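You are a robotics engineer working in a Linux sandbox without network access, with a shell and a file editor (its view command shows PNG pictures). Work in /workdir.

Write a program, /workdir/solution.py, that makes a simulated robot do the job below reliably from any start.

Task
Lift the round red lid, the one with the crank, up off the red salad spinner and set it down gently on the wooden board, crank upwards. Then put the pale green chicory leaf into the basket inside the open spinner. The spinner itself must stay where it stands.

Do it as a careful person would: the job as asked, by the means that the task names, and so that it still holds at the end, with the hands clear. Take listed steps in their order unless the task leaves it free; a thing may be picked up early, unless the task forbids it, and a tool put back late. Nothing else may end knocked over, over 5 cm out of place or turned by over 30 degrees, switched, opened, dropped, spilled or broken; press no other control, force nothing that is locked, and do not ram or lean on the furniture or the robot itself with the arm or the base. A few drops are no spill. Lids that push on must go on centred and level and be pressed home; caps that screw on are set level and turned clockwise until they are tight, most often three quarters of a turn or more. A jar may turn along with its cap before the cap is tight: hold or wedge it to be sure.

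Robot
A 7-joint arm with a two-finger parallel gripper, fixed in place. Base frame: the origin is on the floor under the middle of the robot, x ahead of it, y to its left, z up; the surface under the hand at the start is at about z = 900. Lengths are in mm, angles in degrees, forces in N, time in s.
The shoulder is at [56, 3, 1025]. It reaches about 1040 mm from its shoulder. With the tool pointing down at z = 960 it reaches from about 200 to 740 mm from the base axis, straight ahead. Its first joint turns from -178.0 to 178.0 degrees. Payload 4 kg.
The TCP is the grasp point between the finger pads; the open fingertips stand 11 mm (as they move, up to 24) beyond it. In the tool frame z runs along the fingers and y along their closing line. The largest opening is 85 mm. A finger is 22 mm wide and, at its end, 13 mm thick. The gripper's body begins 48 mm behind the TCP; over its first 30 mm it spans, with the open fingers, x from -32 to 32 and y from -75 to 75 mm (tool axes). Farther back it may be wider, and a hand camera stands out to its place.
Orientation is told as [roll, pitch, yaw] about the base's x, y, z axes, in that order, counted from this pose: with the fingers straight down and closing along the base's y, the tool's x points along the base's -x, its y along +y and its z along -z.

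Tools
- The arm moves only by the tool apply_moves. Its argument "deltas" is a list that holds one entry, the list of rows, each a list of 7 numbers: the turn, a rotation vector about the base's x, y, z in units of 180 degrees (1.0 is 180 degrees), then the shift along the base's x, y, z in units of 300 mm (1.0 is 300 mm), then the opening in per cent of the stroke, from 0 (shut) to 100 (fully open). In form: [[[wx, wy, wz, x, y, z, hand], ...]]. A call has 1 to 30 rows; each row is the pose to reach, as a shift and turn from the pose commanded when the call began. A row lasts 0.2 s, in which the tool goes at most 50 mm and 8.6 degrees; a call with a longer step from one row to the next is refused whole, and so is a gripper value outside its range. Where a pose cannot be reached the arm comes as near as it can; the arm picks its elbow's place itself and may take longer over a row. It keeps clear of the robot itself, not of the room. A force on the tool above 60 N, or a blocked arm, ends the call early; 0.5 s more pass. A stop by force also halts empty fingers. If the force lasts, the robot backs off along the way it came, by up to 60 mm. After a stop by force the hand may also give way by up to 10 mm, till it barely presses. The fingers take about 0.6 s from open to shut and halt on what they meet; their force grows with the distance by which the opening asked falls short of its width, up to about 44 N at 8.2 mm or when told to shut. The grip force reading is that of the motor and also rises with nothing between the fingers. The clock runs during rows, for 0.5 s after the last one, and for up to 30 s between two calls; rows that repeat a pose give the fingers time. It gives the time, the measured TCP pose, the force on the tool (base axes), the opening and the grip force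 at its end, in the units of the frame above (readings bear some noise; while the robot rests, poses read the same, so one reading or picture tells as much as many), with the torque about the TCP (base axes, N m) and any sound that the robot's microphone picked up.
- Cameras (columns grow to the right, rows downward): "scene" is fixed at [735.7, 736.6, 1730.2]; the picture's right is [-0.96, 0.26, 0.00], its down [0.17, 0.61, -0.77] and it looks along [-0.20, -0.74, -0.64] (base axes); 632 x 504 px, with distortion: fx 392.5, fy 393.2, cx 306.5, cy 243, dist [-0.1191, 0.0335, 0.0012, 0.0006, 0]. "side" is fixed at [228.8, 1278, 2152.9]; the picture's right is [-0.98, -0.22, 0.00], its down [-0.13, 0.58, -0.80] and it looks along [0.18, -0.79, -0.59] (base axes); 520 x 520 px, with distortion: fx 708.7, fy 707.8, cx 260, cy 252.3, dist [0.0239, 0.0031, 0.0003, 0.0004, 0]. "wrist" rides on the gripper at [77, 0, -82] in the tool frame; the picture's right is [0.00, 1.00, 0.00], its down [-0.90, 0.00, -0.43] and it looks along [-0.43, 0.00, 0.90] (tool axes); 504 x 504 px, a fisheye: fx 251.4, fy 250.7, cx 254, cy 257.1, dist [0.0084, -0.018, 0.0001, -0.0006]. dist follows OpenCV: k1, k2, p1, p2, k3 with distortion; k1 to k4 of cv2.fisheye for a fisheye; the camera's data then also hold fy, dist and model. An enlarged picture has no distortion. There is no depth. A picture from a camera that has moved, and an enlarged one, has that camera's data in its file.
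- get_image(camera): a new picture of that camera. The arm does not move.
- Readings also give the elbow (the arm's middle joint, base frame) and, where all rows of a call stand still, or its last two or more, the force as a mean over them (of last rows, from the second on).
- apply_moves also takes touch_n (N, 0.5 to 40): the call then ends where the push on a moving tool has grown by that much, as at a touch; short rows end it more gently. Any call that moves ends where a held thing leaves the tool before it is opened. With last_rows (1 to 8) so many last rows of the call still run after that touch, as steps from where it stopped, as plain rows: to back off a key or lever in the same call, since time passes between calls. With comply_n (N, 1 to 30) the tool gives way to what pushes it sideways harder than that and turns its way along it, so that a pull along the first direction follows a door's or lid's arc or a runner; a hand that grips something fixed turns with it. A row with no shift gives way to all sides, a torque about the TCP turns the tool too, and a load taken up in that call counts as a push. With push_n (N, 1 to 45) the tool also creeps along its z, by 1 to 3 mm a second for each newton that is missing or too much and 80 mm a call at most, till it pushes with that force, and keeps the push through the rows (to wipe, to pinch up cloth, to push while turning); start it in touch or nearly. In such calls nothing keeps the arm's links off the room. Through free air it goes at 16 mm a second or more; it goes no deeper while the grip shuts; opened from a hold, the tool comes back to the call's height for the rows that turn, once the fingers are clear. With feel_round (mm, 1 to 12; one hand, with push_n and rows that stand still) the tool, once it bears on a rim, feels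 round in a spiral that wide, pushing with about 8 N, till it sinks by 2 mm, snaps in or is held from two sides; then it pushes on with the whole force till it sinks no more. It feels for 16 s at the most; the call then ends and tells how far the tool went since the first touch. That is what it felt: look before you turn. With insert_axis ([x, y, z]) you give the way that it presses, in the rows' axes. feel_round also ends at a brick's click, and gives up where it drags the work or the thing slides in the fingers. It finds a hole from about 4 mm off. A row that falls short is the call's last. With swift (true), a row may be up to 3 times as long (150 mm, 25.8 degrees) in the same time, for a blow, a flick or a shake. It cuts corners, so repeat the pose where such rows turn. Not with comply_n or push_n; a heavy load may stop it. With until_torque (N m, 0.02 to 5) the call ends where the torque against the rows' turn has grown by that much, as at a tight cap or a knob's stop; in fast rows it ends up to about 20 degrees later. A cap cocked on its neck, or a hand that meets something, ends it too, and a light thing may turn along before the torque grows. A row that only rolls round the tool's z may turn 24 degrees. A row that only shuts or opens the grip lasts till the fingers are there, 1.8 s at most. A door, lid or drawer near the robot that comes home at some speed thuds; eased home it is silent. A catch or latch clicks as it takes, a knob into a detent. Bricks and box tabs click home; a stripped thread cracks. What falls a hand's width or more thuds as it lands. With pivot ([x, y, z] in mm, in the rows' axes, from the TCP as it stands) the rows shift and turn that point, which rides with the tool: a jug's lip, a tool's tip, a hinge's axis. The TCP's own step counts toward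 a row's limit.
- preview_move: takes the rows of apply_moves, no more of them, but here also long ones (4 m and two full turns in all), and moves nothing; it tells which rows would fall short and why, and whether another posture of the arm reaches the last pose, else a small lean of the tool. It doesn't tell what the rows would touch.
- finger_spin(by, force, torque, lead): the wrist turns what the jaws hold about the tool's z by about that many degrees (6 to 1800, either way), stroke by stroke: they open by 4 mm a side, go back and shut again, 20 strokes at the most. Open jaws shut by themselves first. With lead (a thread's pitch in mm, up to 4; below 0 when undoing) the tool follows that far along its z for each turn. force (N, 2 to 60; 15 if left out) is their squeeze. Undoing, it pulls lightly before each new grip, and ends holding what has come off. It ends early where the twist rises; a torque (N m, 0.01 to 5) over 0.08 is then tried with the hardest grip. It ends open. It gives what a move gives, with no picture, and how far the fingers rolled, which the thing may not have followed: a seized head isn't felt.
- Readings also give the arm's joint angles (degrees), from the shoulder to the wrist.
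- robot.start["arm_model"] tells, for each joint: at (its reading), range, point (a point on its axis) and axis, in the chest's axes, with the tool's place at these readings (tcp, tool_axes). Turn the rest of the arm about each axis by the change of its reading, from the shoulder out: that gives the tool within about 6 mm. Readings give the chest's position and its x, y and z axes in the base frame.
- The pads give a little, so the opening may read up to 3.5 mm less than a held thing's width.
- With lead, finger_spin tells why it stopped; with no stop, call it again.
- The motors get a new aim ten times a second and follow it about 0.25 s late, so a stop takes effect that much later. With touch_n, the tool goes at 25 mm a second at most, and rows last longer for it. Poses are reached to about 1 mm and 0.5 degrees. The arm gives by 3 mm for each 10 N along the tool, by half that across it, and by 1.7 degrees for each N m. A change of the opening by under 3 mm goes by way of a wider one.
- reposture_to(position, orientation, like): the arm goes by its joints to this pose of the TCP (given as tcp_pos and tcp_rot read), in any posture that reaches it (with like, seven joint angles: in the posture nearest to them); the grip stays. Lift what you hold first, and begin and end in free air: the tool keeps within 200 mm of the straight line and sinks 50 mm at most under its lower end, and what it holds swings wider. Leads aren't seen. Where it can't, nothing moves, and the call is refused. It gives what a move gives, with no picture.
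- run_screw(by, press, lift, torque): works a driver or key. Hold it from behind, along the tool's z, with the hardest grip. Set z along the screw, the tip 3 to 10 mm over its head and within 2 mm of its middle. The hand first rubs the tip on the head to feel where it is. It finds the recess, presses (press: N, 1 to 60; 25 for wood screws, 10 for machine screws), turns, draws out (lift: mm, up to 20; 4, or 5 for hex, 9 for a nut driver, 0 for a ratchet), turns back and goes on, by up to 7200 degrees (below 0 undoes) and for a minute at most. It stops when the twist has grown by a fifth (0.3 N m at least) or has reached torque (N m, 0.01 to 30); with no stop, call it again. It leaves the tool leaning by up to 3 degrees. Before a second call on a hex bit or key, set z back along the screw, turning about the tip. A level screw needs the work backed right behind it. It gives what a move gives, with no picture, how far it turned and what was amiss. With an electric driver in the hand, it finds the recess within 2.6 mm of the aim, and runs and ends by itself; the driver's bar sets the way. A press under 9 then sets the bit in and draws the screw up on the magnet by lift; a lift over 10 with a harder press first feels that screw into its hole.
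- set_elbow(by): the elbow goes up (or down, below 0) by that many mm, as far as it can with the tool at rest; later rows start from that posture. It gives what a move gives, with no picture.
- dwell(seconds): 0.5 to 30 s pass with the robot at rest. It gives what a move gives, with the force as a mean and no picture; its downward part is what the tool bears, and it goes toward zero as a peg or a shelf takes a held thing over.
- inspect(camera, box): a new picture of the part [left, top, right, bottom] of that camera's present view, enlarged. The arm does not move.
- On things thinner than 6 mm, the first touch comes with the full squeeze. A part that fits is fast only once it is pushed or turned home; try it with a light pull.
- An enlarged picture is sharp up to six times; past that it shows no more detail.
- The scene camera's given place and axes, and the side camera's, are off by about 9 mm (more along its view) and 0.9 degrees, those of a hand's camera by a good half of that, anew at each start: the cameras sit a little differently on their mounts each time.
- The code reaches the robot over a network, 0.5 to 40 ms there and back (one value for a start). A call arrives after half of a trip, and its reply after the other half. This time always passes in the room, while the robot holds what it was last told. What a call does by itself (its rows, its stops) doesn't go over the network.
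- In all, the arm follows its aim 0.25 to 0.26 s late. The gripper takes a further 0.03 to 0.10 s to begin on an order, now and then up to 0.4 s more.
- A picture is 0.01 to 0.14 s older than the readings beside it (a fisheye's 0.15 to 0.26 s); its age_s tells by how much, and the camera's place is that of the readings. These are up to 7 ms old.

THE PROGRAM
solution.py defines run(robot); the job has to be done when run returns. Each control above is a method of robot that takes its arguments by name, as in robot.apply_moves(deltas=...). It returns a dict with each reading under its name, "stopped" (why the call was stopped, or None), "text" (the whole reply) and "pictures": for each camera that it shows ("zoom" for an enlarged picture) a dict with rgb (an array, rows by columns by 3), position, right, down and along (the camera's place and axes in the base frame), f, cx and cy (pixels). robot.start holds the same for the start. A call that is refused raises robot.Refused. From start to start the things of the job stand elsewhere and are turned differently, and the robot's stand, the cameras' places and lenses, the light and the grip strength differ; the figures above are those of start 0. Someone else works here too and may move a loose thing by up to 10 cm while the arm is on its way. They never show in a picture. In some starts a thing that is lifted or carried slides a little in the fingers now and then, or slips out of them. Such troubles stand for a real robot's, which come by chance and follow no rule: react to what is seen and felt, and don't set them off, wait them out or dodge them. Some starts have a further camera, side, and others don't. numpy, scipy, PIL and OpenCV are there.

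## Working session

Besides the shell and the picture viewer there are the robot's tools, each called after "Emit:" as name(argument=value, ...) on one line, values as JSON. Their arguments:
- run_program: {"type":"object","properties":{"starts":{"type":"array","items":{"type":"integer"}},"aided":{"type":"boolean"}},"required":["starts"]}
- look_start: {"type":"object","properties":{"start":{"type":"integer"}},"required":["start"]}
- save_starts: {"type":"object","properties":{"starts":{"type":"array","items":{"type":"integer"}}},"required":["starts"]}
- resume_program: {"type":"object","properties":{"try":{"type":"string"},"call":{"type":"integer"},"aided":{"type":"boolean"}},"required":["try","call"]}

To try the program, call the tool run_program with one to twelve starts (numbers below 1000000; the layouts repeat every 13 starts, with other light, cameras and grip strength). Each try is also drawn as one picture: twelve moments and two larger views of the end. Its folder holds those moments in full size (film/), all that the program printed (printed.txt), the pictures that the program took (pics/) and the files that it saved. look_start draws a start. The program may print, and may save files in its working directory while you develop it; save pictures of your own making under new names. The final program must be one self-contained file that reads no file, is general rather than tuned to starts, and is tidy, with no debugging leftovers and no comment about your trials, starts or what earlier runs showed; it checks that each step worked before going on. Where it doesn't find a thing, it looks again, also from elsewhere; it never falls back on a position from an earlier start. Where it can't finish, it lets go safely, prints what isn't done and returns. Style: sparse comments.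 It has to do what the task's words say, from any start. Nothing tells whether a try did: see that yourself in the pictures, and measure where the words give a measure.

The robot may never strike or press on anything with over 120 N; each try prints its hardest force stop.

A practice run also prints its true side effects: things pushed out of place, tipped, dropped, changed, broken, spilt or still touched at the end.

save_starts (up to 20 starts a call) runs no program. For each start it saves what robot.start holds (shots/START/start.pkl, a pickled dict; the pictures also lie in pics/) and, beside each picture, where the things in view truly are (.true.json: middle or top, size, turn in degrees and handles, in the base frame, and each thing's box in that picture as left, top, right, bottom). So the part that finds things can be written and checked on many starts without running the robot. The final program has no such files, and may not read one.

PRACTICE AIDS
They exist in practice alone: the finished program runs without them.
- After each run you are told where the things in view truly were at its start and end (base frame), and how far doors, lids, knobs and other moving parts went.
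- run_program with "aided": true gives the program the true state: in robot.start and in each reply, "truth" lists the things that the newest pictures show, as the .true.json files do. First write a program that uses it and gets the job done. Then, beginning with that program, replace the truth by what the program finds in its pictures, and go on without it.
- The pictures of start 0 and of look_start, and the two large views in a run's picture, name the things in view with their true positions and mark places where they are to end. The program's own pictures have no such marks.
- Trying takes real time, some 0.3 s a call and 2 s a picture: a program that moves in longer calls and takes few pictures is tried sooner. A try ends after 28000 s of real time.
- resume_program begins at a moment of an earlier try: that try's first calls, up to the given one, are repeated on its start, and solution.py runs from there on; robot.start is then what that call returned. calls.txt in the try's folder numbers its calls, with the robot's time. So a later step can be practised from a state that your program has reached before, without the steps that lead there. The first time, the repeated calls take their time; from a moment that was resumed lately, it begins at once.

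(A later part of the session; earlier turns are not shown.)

```bash
cd /workdir; ls; ls dev runs shots; cat dev/vis.py
```

```text
dev
pics
runs
shots
solution.py
start0
summ.py
dev:
base.py
c.py
e1.py
e2.py
e3.py
e4.py
e5.py
e6.py
e7.py
e8.py
k.py
m.py
mont.py
tl.py
tv.py
vis.py

runs:
002_start0
003_start0
004_start0
005_start0
006_start0
006_start1
006_start2
007_start0
008_start3
009_start3
010_start0
011_start0
012_start3

shots:
0
1
10
11
12
13
14
15
16
17
18
19
2
3
4
5
6
7
8
9
"""Set the salad spinner's lid down on the board, then lay the chicory leaf in the basket."""
from dataclasses import dataclass

import cv2
import numpy as np
from scipy.optimize import least_squares
from scipy.spatial.transform import Rotation

UP = np.array([0.0, 0.0, 1.0])
COUNTER = 900.0

# Shapes in mm. Round things are (radius, height) pairs; the lid's origin is the top of its disc.
LID = [(160, -82), (163, -74), (163, -52), (156, -41), (50, -9)]
DISC = [(50, -9), (49, -3), (46, 0)]
TUB = [(112, 0), (146, 262)]
LID_DEPTH = 82
DISC_ON_TUB = 322
TUB_HEIGHT = 262
BASKET_FLOOR = 26
BOARD = (360, 250, 22)
LEAF = (115, 40, 12)


def unit(v):
    return v / np.linalg.norm(v, axis=-1, keepdims=True)


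def wrap(angle):
    return (angle + 180) % 360 - 180


def toward(heading):
    return np.array([np.cos(np.radians(heading)), np.sin(np.radians(heading)), 0.0])


def heading_of(v):
    return float(np.degrees(np.arctan2(v[1], v[0])))


def at_height(p, z):
    return np.array([p[0], p[1], z], float)


def apart(a, b):
    return float(np.hypot(a[0] - b[0], a[1] - b[1]))


def leaning(axis):
    """The least rotation that takes straight up to this axis."""
    return Rotation.align_vectors([axis], [UP])[0].as_matrix()


@dataclass
class Sighting:
    centre: np.ndarray
    heading: float = 0.0
    axis: np.ndarray = None
    score: float = 0.0


class View:
    """A picture with its camera's geometry and white-balanced colours."""

    def __init__(self, pic, shift=0.0):
        self.rgb = np.asarray(pic["rgb"], np.float32)
        self.place = np.asarray(pic["position"], float) + shift
        self.axes = np.array([pic["right"], pic["down"], pic["along"]], float)
        self.focal = np.array([pic["f"], pic.get("fy", pic["f"])])
        self.middle = np.array([pic["cx"], pic["cy"]])
        self.fisheye = pic.get("model") == "fisheye"
        self.dist = np.asarray(pic.get("dist", np.zeros(5)), float)
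        high, low = self.rgb.max(2), self.rgb.min(2)
        greys = self.rgb[(high > 60) & (high < 245) & (high - low < 0.4 * high)]
        cast = np.ones(3, np.float32)
        if len(greys) > 500:
            cast = np.median(greys / greys.mean(1, keepdims=True), axis=0)
        hsv = cv2.cvtColor(self.rgb / cast / 255, cv2.COLOR_RGB2HSV)
        self.hue, self.sat, self.value = cv2.split(hsv)
        self.clipped = self.rgb[..., 0] > 246
        self.red = (np.abs(wrap(self.hue + 4)) < 15) & (self.sat > 0.5) & (self.value > 0.12)

    def fisheye_gain(self, angle):
        return 1 + sum(k * angle ** (2 * i + 2) for i, k in enumerate(self.dist))

    def rays(self, pixels):
        xy = (np.asarray(pixels, float).reshape(-1, 2) - self.middle) / self.focal
        if not self.fisheye:
            xy = cv2.undistortPoints(xy[:, None], np.eye(3), self.dist)[:, 0]
            return unit(np.c_[xy, np.ones(len(xy))]) @ self.axes
        radius = np.hypot(*xy.T) + 1e-9
        angle = radius
        for _ in range(6):
            angle = radius / self.fisheye_gain(angle)
        return np.c_[xy * (np.sin(angle) / radius)[:, None], np.cos(angle)] @ self.axes

    def pixels(self, points):
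        c = (np.asarray(points, float).reshape(-1, 3) - self.place) @ self.axes.T
        if self.fisheye:
            off = np.hypot(c[:, 0], c[:, 1]) + 1e-9
            angle = np.arctan2(off, c[:, 2])
            xy = c[:, :2] * (angle * self.fisheye_gain(angle) / off)[:, None]
        else:
            xy = cv2.projectPoints(c, np.zeros(3), np.zeros(3), np.eye(3), self.dist)[0][:, 0]
        return xy * self.focal + self.middle

    def on_level(self, pixels, z):
        d = self.rays(pixels)
        return self.place + d * ((z - self.place[2]) / np.minimum(d[:, 2], -0.02))[:, None]

    def sample(self, image, points):
        uv = self.pixels(points).astype(np.float32).reshape(*points.shape[:-1], 2)
        return cv2.remap(image.astype(np.float32), uv[..., 0], uv[..., 1], cv2.INTER_LINEAR)


def grown(mask, by):
    return cv2.dilate(mask.astype(np.uint8), np.ones((2 * by + 1,) * 2, np.uint8)) > 0


def cleaned(mask):
    return cv2.morphologyEx(mask.astype(np.uint8), cv2.MORPH_OPEN, np.ones((3, 3), np.uint8)) > 0


def blobs(mask, least, most=8):
    """The largest connected parts of a mask."""
    _, labels, stats, _ = cv2.connectedComponentsWithStats(mask.astype(np.uint8))
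    area = stats[1:, cv2.CC_STAT_AREA]
    return [labels == i + 1 for i in np.argsort(-area)[:most] if area[i] >= least]


def pixels_of(mask):
    return np.argwhere(mask)[:, ::-1]


def outline(mask, keep=None, most=300):
    contours, _ = cv2.findContours(mask.astype(np.uint8), cv2.RETR_EXTERNAL, cv2.CHAIN_APPROX_NONE)
    points = np.vstack(contours)[:, 0]
    if keep is not None:
        points = points[keep[points[:, 1], points[:, 0]]]
    return points[:: len(points) // most + 1]


def lathe(profile):
    turn = np.linspace(0, 2 * np.pi, 48, endpoint=False)
    return np.vstack([np.c_[r * np.cos(turn), r * np.sin(turn), np.full(48, z)] for r, z in profile])


class Edge:
    """Outline pixels, to be compared with the silhouette of a convex body."""

    def __init__(self, view, pixels):
        rays = view.rays(pixels)
        self.view = view
        self.frame = leaning(unit(rays.mean(0)))
        self.seen = self.flatten(rays)

    def flatten(self, rays):
        c = rays @ self.frame
        return self.view.focal[0] * c[:, :2] / np.maximum(c[:, 2:], 0.05)

    def silhouette(self, body):
        flat = self.flatten(unit(body - self.view.place))
        return flat[cv2.convexHull(flat.astype(np.float32), returnPoints=False)[:, 0]]

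    def misfit(self, body):
        """How far each pixel lies outside the silhouette."""
        hull = self.silhouette(body)
        side = np.roll(hull, -1, 0) - hull
        out = np.c_[side[:, 1], -side[:, 0]] / (np.hypot(*side.T)[:, None] + 1e-9)
        return (self.seen @ out.T - (hull * out).sum(1)).max(1)

    def coverage(self, body, slack=2.5):
        """The share of the silhouette's round along which pixels lie on it."""
        close = self.seen[np.abs(self.misfit(body)) < slack] - self.silhouette(body).mean(0)
        return len(set(np.degrees(np.arctan2(*close.T)) // 10)) / 36


def fitted(misfit, start):
    for scale in (8, 1.2):
        start = least_squares(misfit, start, loss="cauchy", f_scale=scale, max_nfev=25).x
    return start


def find_red_tub(view):
    """Roughly where the closed spinner's lid is, from afar."""
    parts = blobs(grown(cleaned(view.red), 3), 1500, 1)
    if not parts:
        return None
    middle = view.on_level(pixels_of(parts[0] & view.red).mean(0), COUNTER + 0.65 * DISC_ON_TUB)[0]
    return Sighting(at_height(middle, COUNTER + DISC_ON_TUB))


def find_lid(view):
    """The lid's pose from its white disc and red outline; the heading is the crank's."""
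    red = cleaned(view.red)
    white = cleaned((view.sat < 0.3) & (view.value > 0.33))
    lid_shape, disc_shape = lathe(LID), lathe(DISC)
    best = None
    for part in blobs(red, 2000, 2):
        within = np.zeros(red.shape, np.uint8)
        cv2.fillConvexPoly(within, cv2.convexHull(outline(part)), 1)
        for disc in blobs(white & (within > 0), 120, 4):
            ring = outline(disc, grown(part, 2))
            rim = outline(part, ~grown(view.value < 0.12, 2) & ~grown(disc, 3))
            if min(len(ring), len(rim)) < 30:
                continue
            ring, rim = Edge(view, ring), Edge(view, rim)

            def posed(shape, x):
                return shape @ Rotation.from_rotvec([x[3] / 160, x[4] / 160, 0]).as_matrix().T + x[:3]

            def misfit(x):
                return np.r_[ring.misfit(posed(disc_shape, x)) + 0.5,
                             rim.misfit(posed(lid_shape, x)) + 0.5]

            span = max(cv2.minAreaRect(ring.seen.astype(np.float32))[1])
            guess = view.place + view.rays(pixels_of(disc).mean(0))[0] * view.focal[0] * 98 / span
            x = fitted(misfit, np.r_[guess, 0, 0])
            covers = ring.coverage(posed(disc_shape, x)), rim.coverage(posed(lid_shape, x))
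            if min(covers) > 0.3 and (best is None or sum(covers) > best.score):
                best = Sighting(x[:3], 0.0, posed(UP, x) - x[:3], sum(covers))
    if best is None or best.score < 0.9:
        return None
    headings = np.arange(360)
    spokes = np.array([np.outer(np.arange(30, 105, 5), toward(h)) + 20 * UP for h in headings])
    black = (view.value < 0.42) & ~view.red & (view.sat < 0.5)
    dark = view.sample(black, spokes @ leaning(best.axis).T + best.centre).mean(1)
    dark = np.convolve(np.tile(dark, 3), np.hanning(25) / 12, "same")[360:720]
    if dark.max() < 0.6:
        return None
    best.heading = wrap(float(dark.argmax()))
    return best


def find_open_tub(view, near):
    """The middle of the open spinner's foot, found within a hand's width of near."""
    red = cleaned(view.red)
    if red.sum() < 1500:
        return None
    shape = lathe(TUB)
    edge = Edge(view, outline(red, ~grown(view.value < 0.1, 2), 500))
    best = None
    for shift in [np.zeros(3)] + [70 * toward(h) for h in range(0, 360, 90)]:
        x = fitted(lambda x: edge.misfit(shape + [*x, near[2]]) + 0.5, (near + shift)[:2])
        centre = at_height(x, near[2])
        score = edge.coverage(shape + centre, 4)
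        if score > 0.45 and apart(centre, near) < 130 and (best is None or score > best.score + 0.05):
            best = Sighting(centre, score=score)
    return best


def find_board(view, counter, last=None):
    """The middle of the board's top and its long way; parts of it may be hidden."""
    warm = (view.hue > 22) & ((view.hue < 48) | view.clipped & (view.hue < 78))
    parts = blobs(cleaned(warm & (view.sat > 0.19) & (view.value > 0.25)), 800, 1)
    if not parts:
        return None
    length, width, thick = BOARD
    top = counter + thick
    corners = [(length / 2, width / 2 - 8), (length / 2 - 8, width / 2)]
    shape = np.array([(i * x, j * y, z) for x, y in corners
                      for i in (1, -1) for j in (1, -1) for z in (0, -thick)])

    def posed(x):
        return shape @ Rotation.from_rotvec(UP * x[2] / 200).as_matrix().T + [x[0], x[1], top]

    pixels = outline(parts[0])
    edge = Edge(view, pixels)
    middle, _, angle = cv2.minAreaRect(view.on_level(pixels, top)[:, :2].astype(np.float32))
    starts = [] if last is None else [(last.centre, last.heading)]
    starts += [(middle, angle), (middle, angle + 90)]
    best = None
    for centre, heading in starts:
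        x = fitted(lambda x: edge.misfit(posed(x)) + 0.5, [*centre[:2], np.radians(heading) * 200])
        score = edge.coverage(posed(x), 4)
        fits = (edge.misfit(posed(x)) > 10).mean() < 0.25
        if fits and score > 0.45 and (best is None or score > best.score + 0.08):
            best = Sighting(at_height(x, top), np.degrees(x[2] / 200), score=score)
    return best


def find_leaf(view, level, near=None, within=150):
    """The leaf's widest part and its long way, from its yellow-green edges."""
    length, width, _ = LEAF
    green = (view.hue > 52) & (view.hue < 92) & (view.value > 0.15)
    best = None
    for least in (0.22, 0.3, 0.38, 0.46):
        mask = green & (view.sat > least)
        for part in blobs(grown(mask, 1), 60, 12):
            points = view.on_level(pixels_of(part & mask), level)[:, :2]
            if len(points) < 20 or near is not None and apart(points.mean(0), near) > within:
                continue
            hull = cv2.convexHull(points.astype(np.float32))
            m = cv2.moments(hull)
            if not 0.35 < m["m00"] / (length * width) < 1.6:
                continue
            heading = np.degrees(np.arctan2(2 * m["mu11"], m["mu20"] - m["mu02"]) / 2)
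            frame = np.array([toward(heading)[:2], toward(heading + 90)[:2]])
            along, across = (hull[:, 0] @ frame.T).T
            error = np.hypot(np.log(np.ptp(along) / length), np.log(np.ptp(across) / width))
            score = 1 - error + 0.2 * least
            if error < 0.4 and (best is None or score > best.score):
                middle = widest(along, across) @ frame
                best = Sighting(at_height(middle, level), float(heading), score=score)
    return best


def widest(along, across):
    """The middle of a convex polygon's widest stretch."""
    stations = np.linspace(along.min(), along.max(), 60)[1:-1, None]
    share = (stations - along) / (np.roll(along, -1) - along + 1e-9)
    cuts = np.where((share >= 0) & (share <= 1), across + share * (np.roll(across, -1) - across), np.nan)
    low, high = np.nanmin(cuts, 1), np.nanmax(cuts, 1)
    wide = high - low > 0.92 * (high - low).max()
    return np.array([stations[wide].mean(), (low + high)[wide].mean() / 2])
```

```bash
cd /workdir; cat dev/base.py; cat dev/e5.py; cat dev/tv.py dev/tl.py dev/mont.py
```

```text
import numpy as np, cv2
from scipy.spatial.transform import Rotation as Rot
from scipy.optimize import least_squares
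R0=np.diag([-1.,1.,-1.]); UP=np.array([0,0,1.])
def rot_of(rpy): return Rot.from_euler('xyz',rpy,degrees=True).as_matrix()@R0
def rpy_of(R): return Rot.from_matrix(R@R0).as_euler('xyz',degrees=True)
def aim(heading,tilt):
    """camera on the far/upper side"""
    return Rot.from_euler('ZY',[heading,-tilt],degrees=True).as_matrix()@np.diag([1.,-1.,-1.])
def hv(a): return np.array([np.cos(np.radians(a)),np.sin(np.radians(a)),0])
class Kin:
    def __init__(s,st):
        m=st['arm_model']; C=np.array(st['chest axes'],float).T; c=np.array(st['chest position'])
        s.q0=np.array(m['at']); s.lim=np.array(m['range'],float)
        s.pt=np.array(m['point'])@C.T+c; s.ax=np.array(m['axis'])@C.T
        s.ax/=np.linalg.norm(s.ax,axis=1)[:,None]
        s.p=np.array(st['tcp_pos']); s.R=rot_of(st['tcp_rot'])
    def fk(s,q):
        Rs=Rot.from_rotvec(s.ax*np.radians(np.asarray(q)-s.q0)[:,None]).as_matrix()
        R=np.eye(3);t=np.zeros(3);P=[];A=[]
        for i in range(7):
            P.append(R@s.pt[i]+t);A.append(R@s.ax[i])
            t=t+R@(s.pt[i]-Rs[i]@s.pt[i]);R=R@Rs[i]
        return R@s.p+t,R@s.R,np.array(P),np.array(A)
    def ik(s,p,R,q,n=60):
        q=np.array(q,float)
        for _ in range(n):
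            pp,RR,P,A=s.fk(q)
            e=np.r_[p-pp,300*Rot.from_matrix(R@RR.T).as_rotvec()]
            if np.linalg.norm(e)<.3:break
            J=np.vstack([np.cross(A,pp-P).T,300*A.T])
            d=np.degrees(J.T@np.linalg.solve(J@J.T+100*np.eye(6),e))
            d*=min(1,15/abs(d).max())
            q=np.clip(q+d,s.lim[:,0]+3,s.lim[:,1]-3)
        return q,np.linalg.norm(e)
def rays(pic,uv):
    uv=np.asarray(uv,float).reshape(-1,1,2)
    K=np.array([[pic['f'],0,pic['cx']],[0,pic.get('fy',pic['f']),pic['cy']],[0,0,1]])
    if pic.get('model')=='fisheye':
        xy=(uv[:,0]-[pic['cx'],pic['cy']])/[K[0,0],K[1,1]]
        td=np.hypot(*xy.T)+1e-12;t=td.copy();k=pic['dist']
        for _ in range(8): t=td/(1+k[0]*t**2+k[1]*t**4+k[2]*t**6+k[3]*t**8)
        d=np.c_[xy*(np.sin(t)/td)[:,None],np.cos(t)]
    else:
        xy=cv2.undistortPoints(uv,K,np.asarray(pic.get('dist',np.zeros(5)),float))[:,0]
        d=np.c_[xy,np.ones(len(xy))]; d/=np.linalg.norm(d,axis=1)[:,None]
    return d@np.array([pic['right'],pic['down'],pic['along']])
def project(pic,P):
    c=(np.asarray(P,float).reshape(-1,3)-pic['position'])@np.array([pic['right'],pic['down'],pic['along']]).T
    if pic.get('model')=='fisheye':
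        r=np.hypot(c[:,0],c[:,1])+1e-9;t=np.arctan2(r,c[:,2]);k=pic['dist']
        xy=c[:,:2]*(t*(1+k[0]*t**2+k[1]*t**4+k[2]*t**6+k[3]*t**8)/r)[:,None]
    else:
        x,y=(c[:,:2]/np.maximum(c[:,2:],1)).T;k1,k2,p1,p2,k3=pic.get('dist',np.zeros(5));r2=x*x+y*y
        g=1+k1*r2+k2*r2**2+k3*r2**3
        xy=np.c_[x*g+2*p1*x*y+p2*(r2+2*x*x),y*g+p1*(r2+2*y*y)+2*p2*x*y]
    return xy*[pic['f'],pic.get('fy',pic['f'])]+[pic['cx'],pic['cy']]
def on_plane(pic,uv,z):
    d=rays(pic,uv);o=np.asarray(pic['position'])
    return o+d*((z-o[2])/d[:,2])[:,None]
def load(path):
    import json
    from PIL import Image
    p={k:(np.array(v) if isinstance(v,list) else v) for k,v in json.load(open(path+'.json')).items()}
    p['rgb']=np.array(Image.open(path+'.png').convert('RGB'));return p
class Arm:
    def __init__(s,robot):
        s.robot=robot;s.kin=Kin(robot.start) if 'arm_model' in robot.start else None;s.grip=100;s.take(robot.start)
    def take(s,r,tag=''):
        s.r=r;s.p=np.array(r['tcp_pos']);s.R=rot_of(r['tcp_rot'])
        log(tag,r['time_s'],r['tcp_pos'],r['tcp_rot'],'F',r.get('mean force',r['contact_force']),r['moment'],'gap',r['finger_gap'],r['finger_force'],[round(x) for x in r['joint angles']],(r['stopped'] or '')[:50],r.get('sound',''))
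        return r
    def go(s,way,grip=None,step=30,turn=6,hold=0,tag='',**kw):
        if grip is not None:s.grip=grip
        rows=[];p,R=s.p,s.R
        for p1,R1 in way:
            p1=np.array(p1,float);w=Rot.from_matrix(R1@R.T).as_rotvec()
            n=int(max(1,np.ceil(np.linalg.norm(p1-p)/step),np.ceil(np.degrees(np.linalg.norm(w))/turn)))
            rows+=[(p+(p1-p)*i/n,Rot.from_rotvec(w*i/n).as_matrix()@R) for i in range(1,n+1)]
            p,R=p1,R1
        rows+=[rows[-1]]*hold
        p,R=s.p,s.R
        for i in range(0,len(rows),30):
            ch=rows[i:i+30]
            d=[[*map(float,Rot.from_matrix(b@R.T).as_rotvec()/np.pi),*map(float,(a-p)/300),s.grip] for a,b in ch]
            r=s.take(s.robot.apply_moves(deltas=[d],**kw),tag)
            if r['stopped']:break
            p,R=ch[-1]
        return r
    def hand(s,g,n=4):
        s.grip=g
        return s.take(s.robot.apply_moves(deltas=[[[0,0,0,0,0,0,g]]*n]),'hand')
    def posture(s,p,R):
        b=np.degrees(np.arctan2(p[1],p[0]-60))
        q,e=s.kin.ik(np.array(p,float),R,[b,10,0,90,0,50,0])
        log('like',q.round(),e)
        return s.take(s.robot.reposture_to(position=[float(x) for x in p],orientation=[float(x) for x in rpy_of(R)],like=[float(x) for x in q]),'posture')
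def thing(r,n):
    return next((t for t in r['truth'] if t['name']==n),None)
def log(*a):
    with open('log.txt','a') as f: print(*a,file=f)
def run(robot):
    a=Arm(robot)
    T0={t['name']:t for t in robot.start['truth']}
    def tr(n):
        for t in a.r.get('truth',[]): T0[t['name']]=t
        return T0[n]
    def rel(n):
        t=thing(a.r,n)
        if t: log('   rel',n,(np.array(t['centre'])-a.p).round(1),t.get('tilt'))
    def pic(c='wrist'):
        r=robot.get_image(camera=c)
        for t in r.get('truth',[]): T0[t['name']]=t
    a.go([(a.p+[0,0,90],a.R)],tag='up')
    a.posture([480,0,1300],aim(0,30));pic();pic('scene')
    lid=np.array(tr('spinner lid')['centre'])
    hub=np.array([lid[0],lid[1],1243])
    h=10;T=77;b=10
    R=aim(h,T)
    a.go([(hub-150*hv(-10)+[0,0,90],aim(-10,55))],tag='look');pic()
    a.go([(hub-70*hv(h)+[0,0,40],R)],tag='pre');pic()
    lid=np.array(tr('spinner lid')['centre']);hub=np.array([lid[0],lid[1],1243])
    a.go([(hub-b*hv(h)+[0,0,30],R),(hub-b*hv(h)+[0,0,6],R)],grip=60,tag='pre',step=15)
    a.go([(hub-b*hv(h)+[0,0,-15],R)],step=1.5,touch_n=2,tag='touch')
    a.hand(0);pic();rel('spinner lid')
    p=a.p.copy()
    a.go([(p+[0,0,12],R)],step=4,hold=2,tag='lift');rel('spinner lid')
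    a.go([(p+[0,0,50],R)],step=12,hold=2,tag='lift');pic();pic('scene');rel('spinner lid')
    board=np.array(tr('board')['top'])
    R=aim(10,T)
    over=board+[-8,8,0]-b*hv(10);over[2]=a.p[2]
    r=a.go([(over,R)],step=30,hold=2,tag='carry');pic();pic('scene');rel('spinner lid')
    if r['stopped']:return
    over[2]=1050
    r=a.go([(over,R)],step=25,hold=2,tag='down');pic();rel('spinner lid')
    if r['stopped']:return
    over[2]=1005
    a.go([(over,R)],step=2,touch_n=7,tag='touch')
    a.take(robot.dwell(seconds=0.6));rel('spinner lid')
    a.hand(60);pic()
    a.go([(a.p+[0,0,40]-10*hv(10),R)],step=15,tag='off');pic()
    leaf=tr('chicory leaf');L=np.array(leaf['centre']);yaw=leaf['yaw']
    a.go([(a.p+[0,0,120],aim(10,50))],tag='off');pic()
    a.posture([L[0]+30,L[1],1130],aim(yaw,0));pic();pic('scene')
    leaf=tr('chicory leaf');L=np.array(leaf['centre']);yaw=leaf['yaw'];R=aim(yaw,0)
    a.go([([L[0],L[1],1020],R)],grip=80,tag='leaf');pic()
    robot.inspect(camera='wrist',box=[170,150,340,330])
    a.go([([L[0],L[1],935],R)],tag='leaf');pic()
    a.go([([L[0],L[1],905],R)],step=1.5,touch_n=2,tag='touch')
    a.go([(a.p+[0,0,4.5],R)],tag='back')
    for g in (52,48,44,40,36):
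        a.hand(g)
        if a.r['finger_gap']>g*.85+1.5:break
    pic();rel('chicory leaf')
    a.go([(a.p+[0,0,40],R)],step=10,tag='lift');pic();rel('chicory leaf')
    a.go([([L[0]+20,L[1],1150],R)],tag='lift');pic();rel('chicory leaf')
    hd=np.degrees(np.arctan2(lid[1],lid[0]-60))
    a.go([([520,0,1200],aim(-60,10)),([560,-100,1250],aim(hd,30))],tag='roll');pic();rel('chicory leaf')
    c=np.array([lid[0],lid[1],0])
    a.go([(c-50*hv(hd)+[0,0,1240],aim(hd,42))],tag='over');pic();rel('chicory leaf')
    a.go([(c-10*hv(hd)+[0,0,1130],aim(hd,32))],step=15,tag='in');pic();pic('scene')
    a.go([(c-0*hv(hd)+[0,0,1030],aim(hd,21))],step=5,touch_n=4,tag='in');pic();pic('scene')
    a.go([(c-0*hv(hd)+[0,0,970],aim(hd,16))],step=5,touch_n=4,tag='in');pic();pic('scene')
    a.go([(c-0*hv(hd)+[0,0,920],aim(hd,14))],step=3,touch_n=3,tag='in');pic();pic('scene');rel('chicory leaf')
    a.hand(65);pic()
    a.go([(c+[0,0,970],aim(hd,16)),(c+[0,0,1030],aim(hd,21)),(c-10*hv(hd)+[0,0,1130],aim(hd,32)),(c-50*hv(hd)+[0,0,1240],aim(hd,42))],step=15,tag='out');pic()
    log([t for t in a.r['truth'] if 'basket' in t['name']])
from vis import *
from base import load
import json,glob,time,sys
def f(s,t): return 'none' if s is None else f"{(s.centre-t).round(0).astype(int)} h{wrap(s.heading):.0f} s{s.score:.2f}"+('' if s.axis is None else f" ax{np.degrees(s.axis[:2]).round(0)}")
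if __name__=='__main__':
  for s in range(0,20):
    T={}
    for g in glob.glob(f'../shots/{s}/pics/*.true.json'):
        for t in json.load(open(g))['things']: T[t['name']]=t
    o=f'{s:2d}'
    for c in ('scene','side','wrist'):
        try:v=View(load(f'../shots/{s}/pics/000_{c}'))
        except FileNotFoundError:continue
        o+=' | '+('' if c=='wrist' else str((find_red_tub(v).centre-T['spinner lid']['centre'])[:2].round().astype(int)))+' B '+f(find_board(v,900),T['board']['top'])+' L '+f(find_leaf(v,912),T['chicory leaf']['centre'])
    print(o.replace('  ',' '))
from tv import *
for n,t in [('003_start0/pics/004',(776,-299,1222)),('003_start0/pics/006',(776,-299,1222)),('003_start0/pics/008',(776,-299,1222)),('003_start0/pics/012',(776,-299,1222)),('008_start3/pics/004',(776,-299,1222)),('008_start3/pics/007',(776,-299,1222)),('008_start3/pics/010',(776,-299,1222)),('008_start3/pics/015',(776,-299,1222)),('008_start3/pics/032',(662,174,1004)),('008_start3/pics/035',(662,174,1004)),('008_start3/pics/060',(662,174,1004)),('008_start3/pics/080',(662,174,1004))]:
    v=View(load('../runs/'+n+'_wrist'));t0=time.time();s=find_lid(v);print(n,f(s,t),round(time.time()-t0,2),'tub',f(find_open_tub(v,np.array([770,-290,900.])),(776,-298,900)))
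import sys,glob
from PIL import Image,ImageDraw
fs=[f for a in sys.argv[2:] for f in sorted(glob.glob(a))]
n=int(sys.argv[1]);ims=[Image.open(f).convert('RGB') for f in fs]
w=max(i.size[0] for i in ims);h=max(i.size[1] for i in ims)
W=Image.new('RGB',(w*n,h*((len(ims)+n-1)//n)))
for i,m in enumerate(ims):
    ImageDraw.Draw(m).text((3,3),fs[i].replace('runs/','').replace('pics/',''),fill=(0,255,255));W.paste(m,((i%n)*w,(i//n)*h))
W.save('/workdir/pics/m.png')
```

```bash
cd /workdir; sed -i 's/return points\[:: len(points) \/\/ most + 1\]/return np.ascontiguousarray(points[:: len(points) \/\/ most + 1])/' dev/vis.py; cd dev; python3 tl.py; ls ../runs/008_start3/pics | grep png | tr '\n' ' '
```

```text
003_start0/pics/004 [-1  3 -7] h18 s1.47 ax[-0.  1.] 0.17 tub [-18   7   0] h0 s0.53
003_start0/pics/006 [-1  1 -7] h19 s1.78 ax[-2.  1.] 0.21 tub none
003_start0/pics/008 [-3  0 -3] h18 s1.42 ax[0. 0.] 0.14 tub [34 13  0] h0 s0.47
003_start0/pics/012 none 0.31 tub none
008_start3/pics/004 [-3  0 -6] h-60 s1.17 ax[ 1. -0.] 0.43 tub [-22  16   0] h0 s0.47
008_start3/pics/007 [-6  2 -1] h20 s1.69 ax[-1. -0.] 0.36 tub none
008_start3/pics/010 [-10   0   5] h18 s1.28 ax[ 2. -0.] 0.15 tub none
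008_start3/pics/015 none 0.42 tub none
008_start3/pics/032 none 0.23 tub none
008_start3/pics/035 [-6  0 15] h25 s1.31 ax[3. 1.] 0.77 tub none
008_start3/pics/060 [-2  9  0] h25 s1.69 ax[ 1. -0.] 0.28 tub [-4  2  0] h0 s0.86
008_start3/pics/080 none 0.33 tub [-1  7  0] h0 s0.56
000_scene.png 000_side.png 000_wrist.png 004_wrist.png 005_scene.png 007_wrist.png 010_wrist.png 015_wrist.png 018_wrist.png 019_scene.png 022_wrist.png 023_scene.png 025_wrist.png 030_wrist.png 032_wrist.png 035_wrist.png 038_wrist.png 039_scene.png 041_wrist.png 042_zoom.png 044_wrist.png 053_wrist.png 055_wrist.png 057_wrist.png 060_wrist.png 062_wrist.png 065_wrist.png 066_scene.png 068_wrist.png 069_scene.png 071_wrist.png 072_scene.png 074_wrist.png 075_scene.png 077_wrist.png 080_wrist.png 
```

```bash
cd /workdir; python3 dev/mont.py 4 'runs/008_start3/pics/0[0-3]*wrist.png'; cat shots/0/pics/000_scene.true.json | head -c 5000
```

```text
{"time_s": 0.0, "things": [{"name": "spinner lid", "centre": [776.0, -299.0, 1183.0], "size": [326.0, 326.0, 86.0], "yaw": -141.0, "tilt": 0, "foot_top_z": [1140.0, 1226.0], "box": [140, 145, 254, 214]}, {"name": "board", "top": [668.0, 166.0, 922.0], "size": [331.0, 225.0], "yaw": -135.0}, {"name": "chicory leaf", "centre": [466.0, 28.0, 907.0], "size": [120.0, 40.0, 13.0], "yaw": -135.0, "tilt": 1, "foot_top_z": [899.0, 914.0], "box": [317, 281, 340, 309]}, {"name": "flat slicer frame", "centre": [378.0, -204.0, 917.0], "size": [337.0, 128.0, 34.0], "yaw": -94.0, "tilt": 0, "foot_top_z": [900.0, 934.0], "box": [306, 203, 368, 279]}, {"name": "spiral slicer frame", "centre": [534.0, -200.0, 980.0], "size": [275.0, 125.0, 161.0], "yaw": -90.0, "tilt": 0, "foot_top_z": [900.0, 1061.0], "box": [264, 216, 319, 283]}, {"name": "slicer crank", "centre": [529.0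, -269.0, 1004.0], "handles": [[529.0, -312.0, 968.0]], "moves": "turns", "axis": [-0.01, -1.0, 0.0], "pivot": [529.0, -262.0, 1018.0], "now": 0.0, "shut_open": [0.0, 360.0], "box": [276, 204, 294, 219]}, {"name": "slicer carriage", "centre": [529.0, -271.0, 951.0], "handles": [[529.0, -267.0, 970.0]], "moves": "slides", "axis": [0.01, 1.0, 0.0], "now": 0.0, "shut_open": [0.0, 95.0], "box": [273, 203, 295, 238]}, {"name": "left stacking bar", "centre": [249.0, -354.0, 988.0], "handles": [[250.0, -354.0, 988.0]], "moves": "turns", "axis": [0.53, -0.85, 0.0], "pivot": [220.0, -373.0, 987.0], "now": -0.0, "shut_open": [0.0, 175.0], "box": [326, 172, 392, 206]}, {"name": "black tamper", "centre": [198.0, -346.0, 1055.0], "size": [60.0, 58.0, 303.0], "yaw": -135.0, "tilt": 0, "foot_top_z": [904.0, 1207.0], "box": [370, 181, 375, 193]}, {"name": "narrow plating ring", "centre": [167.0, -290.0, 929.0], "size": [42.0, 42.0, 50.0], "yaw": -135.0, "tilt": 0, "foot_top_z": [904.0, 954.0]}, {"name": "shallow pull-out bin", "centre": [480.0, -76.0, 748.0], "handles": [[387.0, 16.0, 772.0]], "moves": "slides", "axis": [-0.71, 0.71, 0.0], "now": 0.0, "shut_open": [0.0, 220.0], "box": [342, 301, 360, 330]}, {"name": "wooden board", "centre": [668.0, 166.0, 911.0], "size": [360.0, 250.0, 22.0], "yaw": -135.0, "tilt": 0, "foot_top_z": [900.0, 922.0], "box": [184, 285, 346, 436]}, {"name": "steel pudding mould", "centre": [116.0, -331.0, 935.0], "size": [79.0, 79.0, 62.0], "yaw": -135.0, "tilt": 0, "foot_top_z": [904.0, 966.0], "box": [380, 188, 401, 202]}, {"name": "piping nozzle", "centre": [116.0, -331.0, 929.0], "size": [24.0, 24.0, 42.0], "yaw": -135.0, "tilt": 0, "foot_top_z": [908.0, 950.0]}, {"name": "deep pull-out bin", "centre": [569.0, 12.0, 736.0], "handles": [[476.0, 105.0, 772.0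]], "moves": "slides", "axis": [-0.71, 0.71, 0.0], "now": 0.0, "shut_open": [0.0, 220.0], "box": [320, 330, 342, 366]}]}
```

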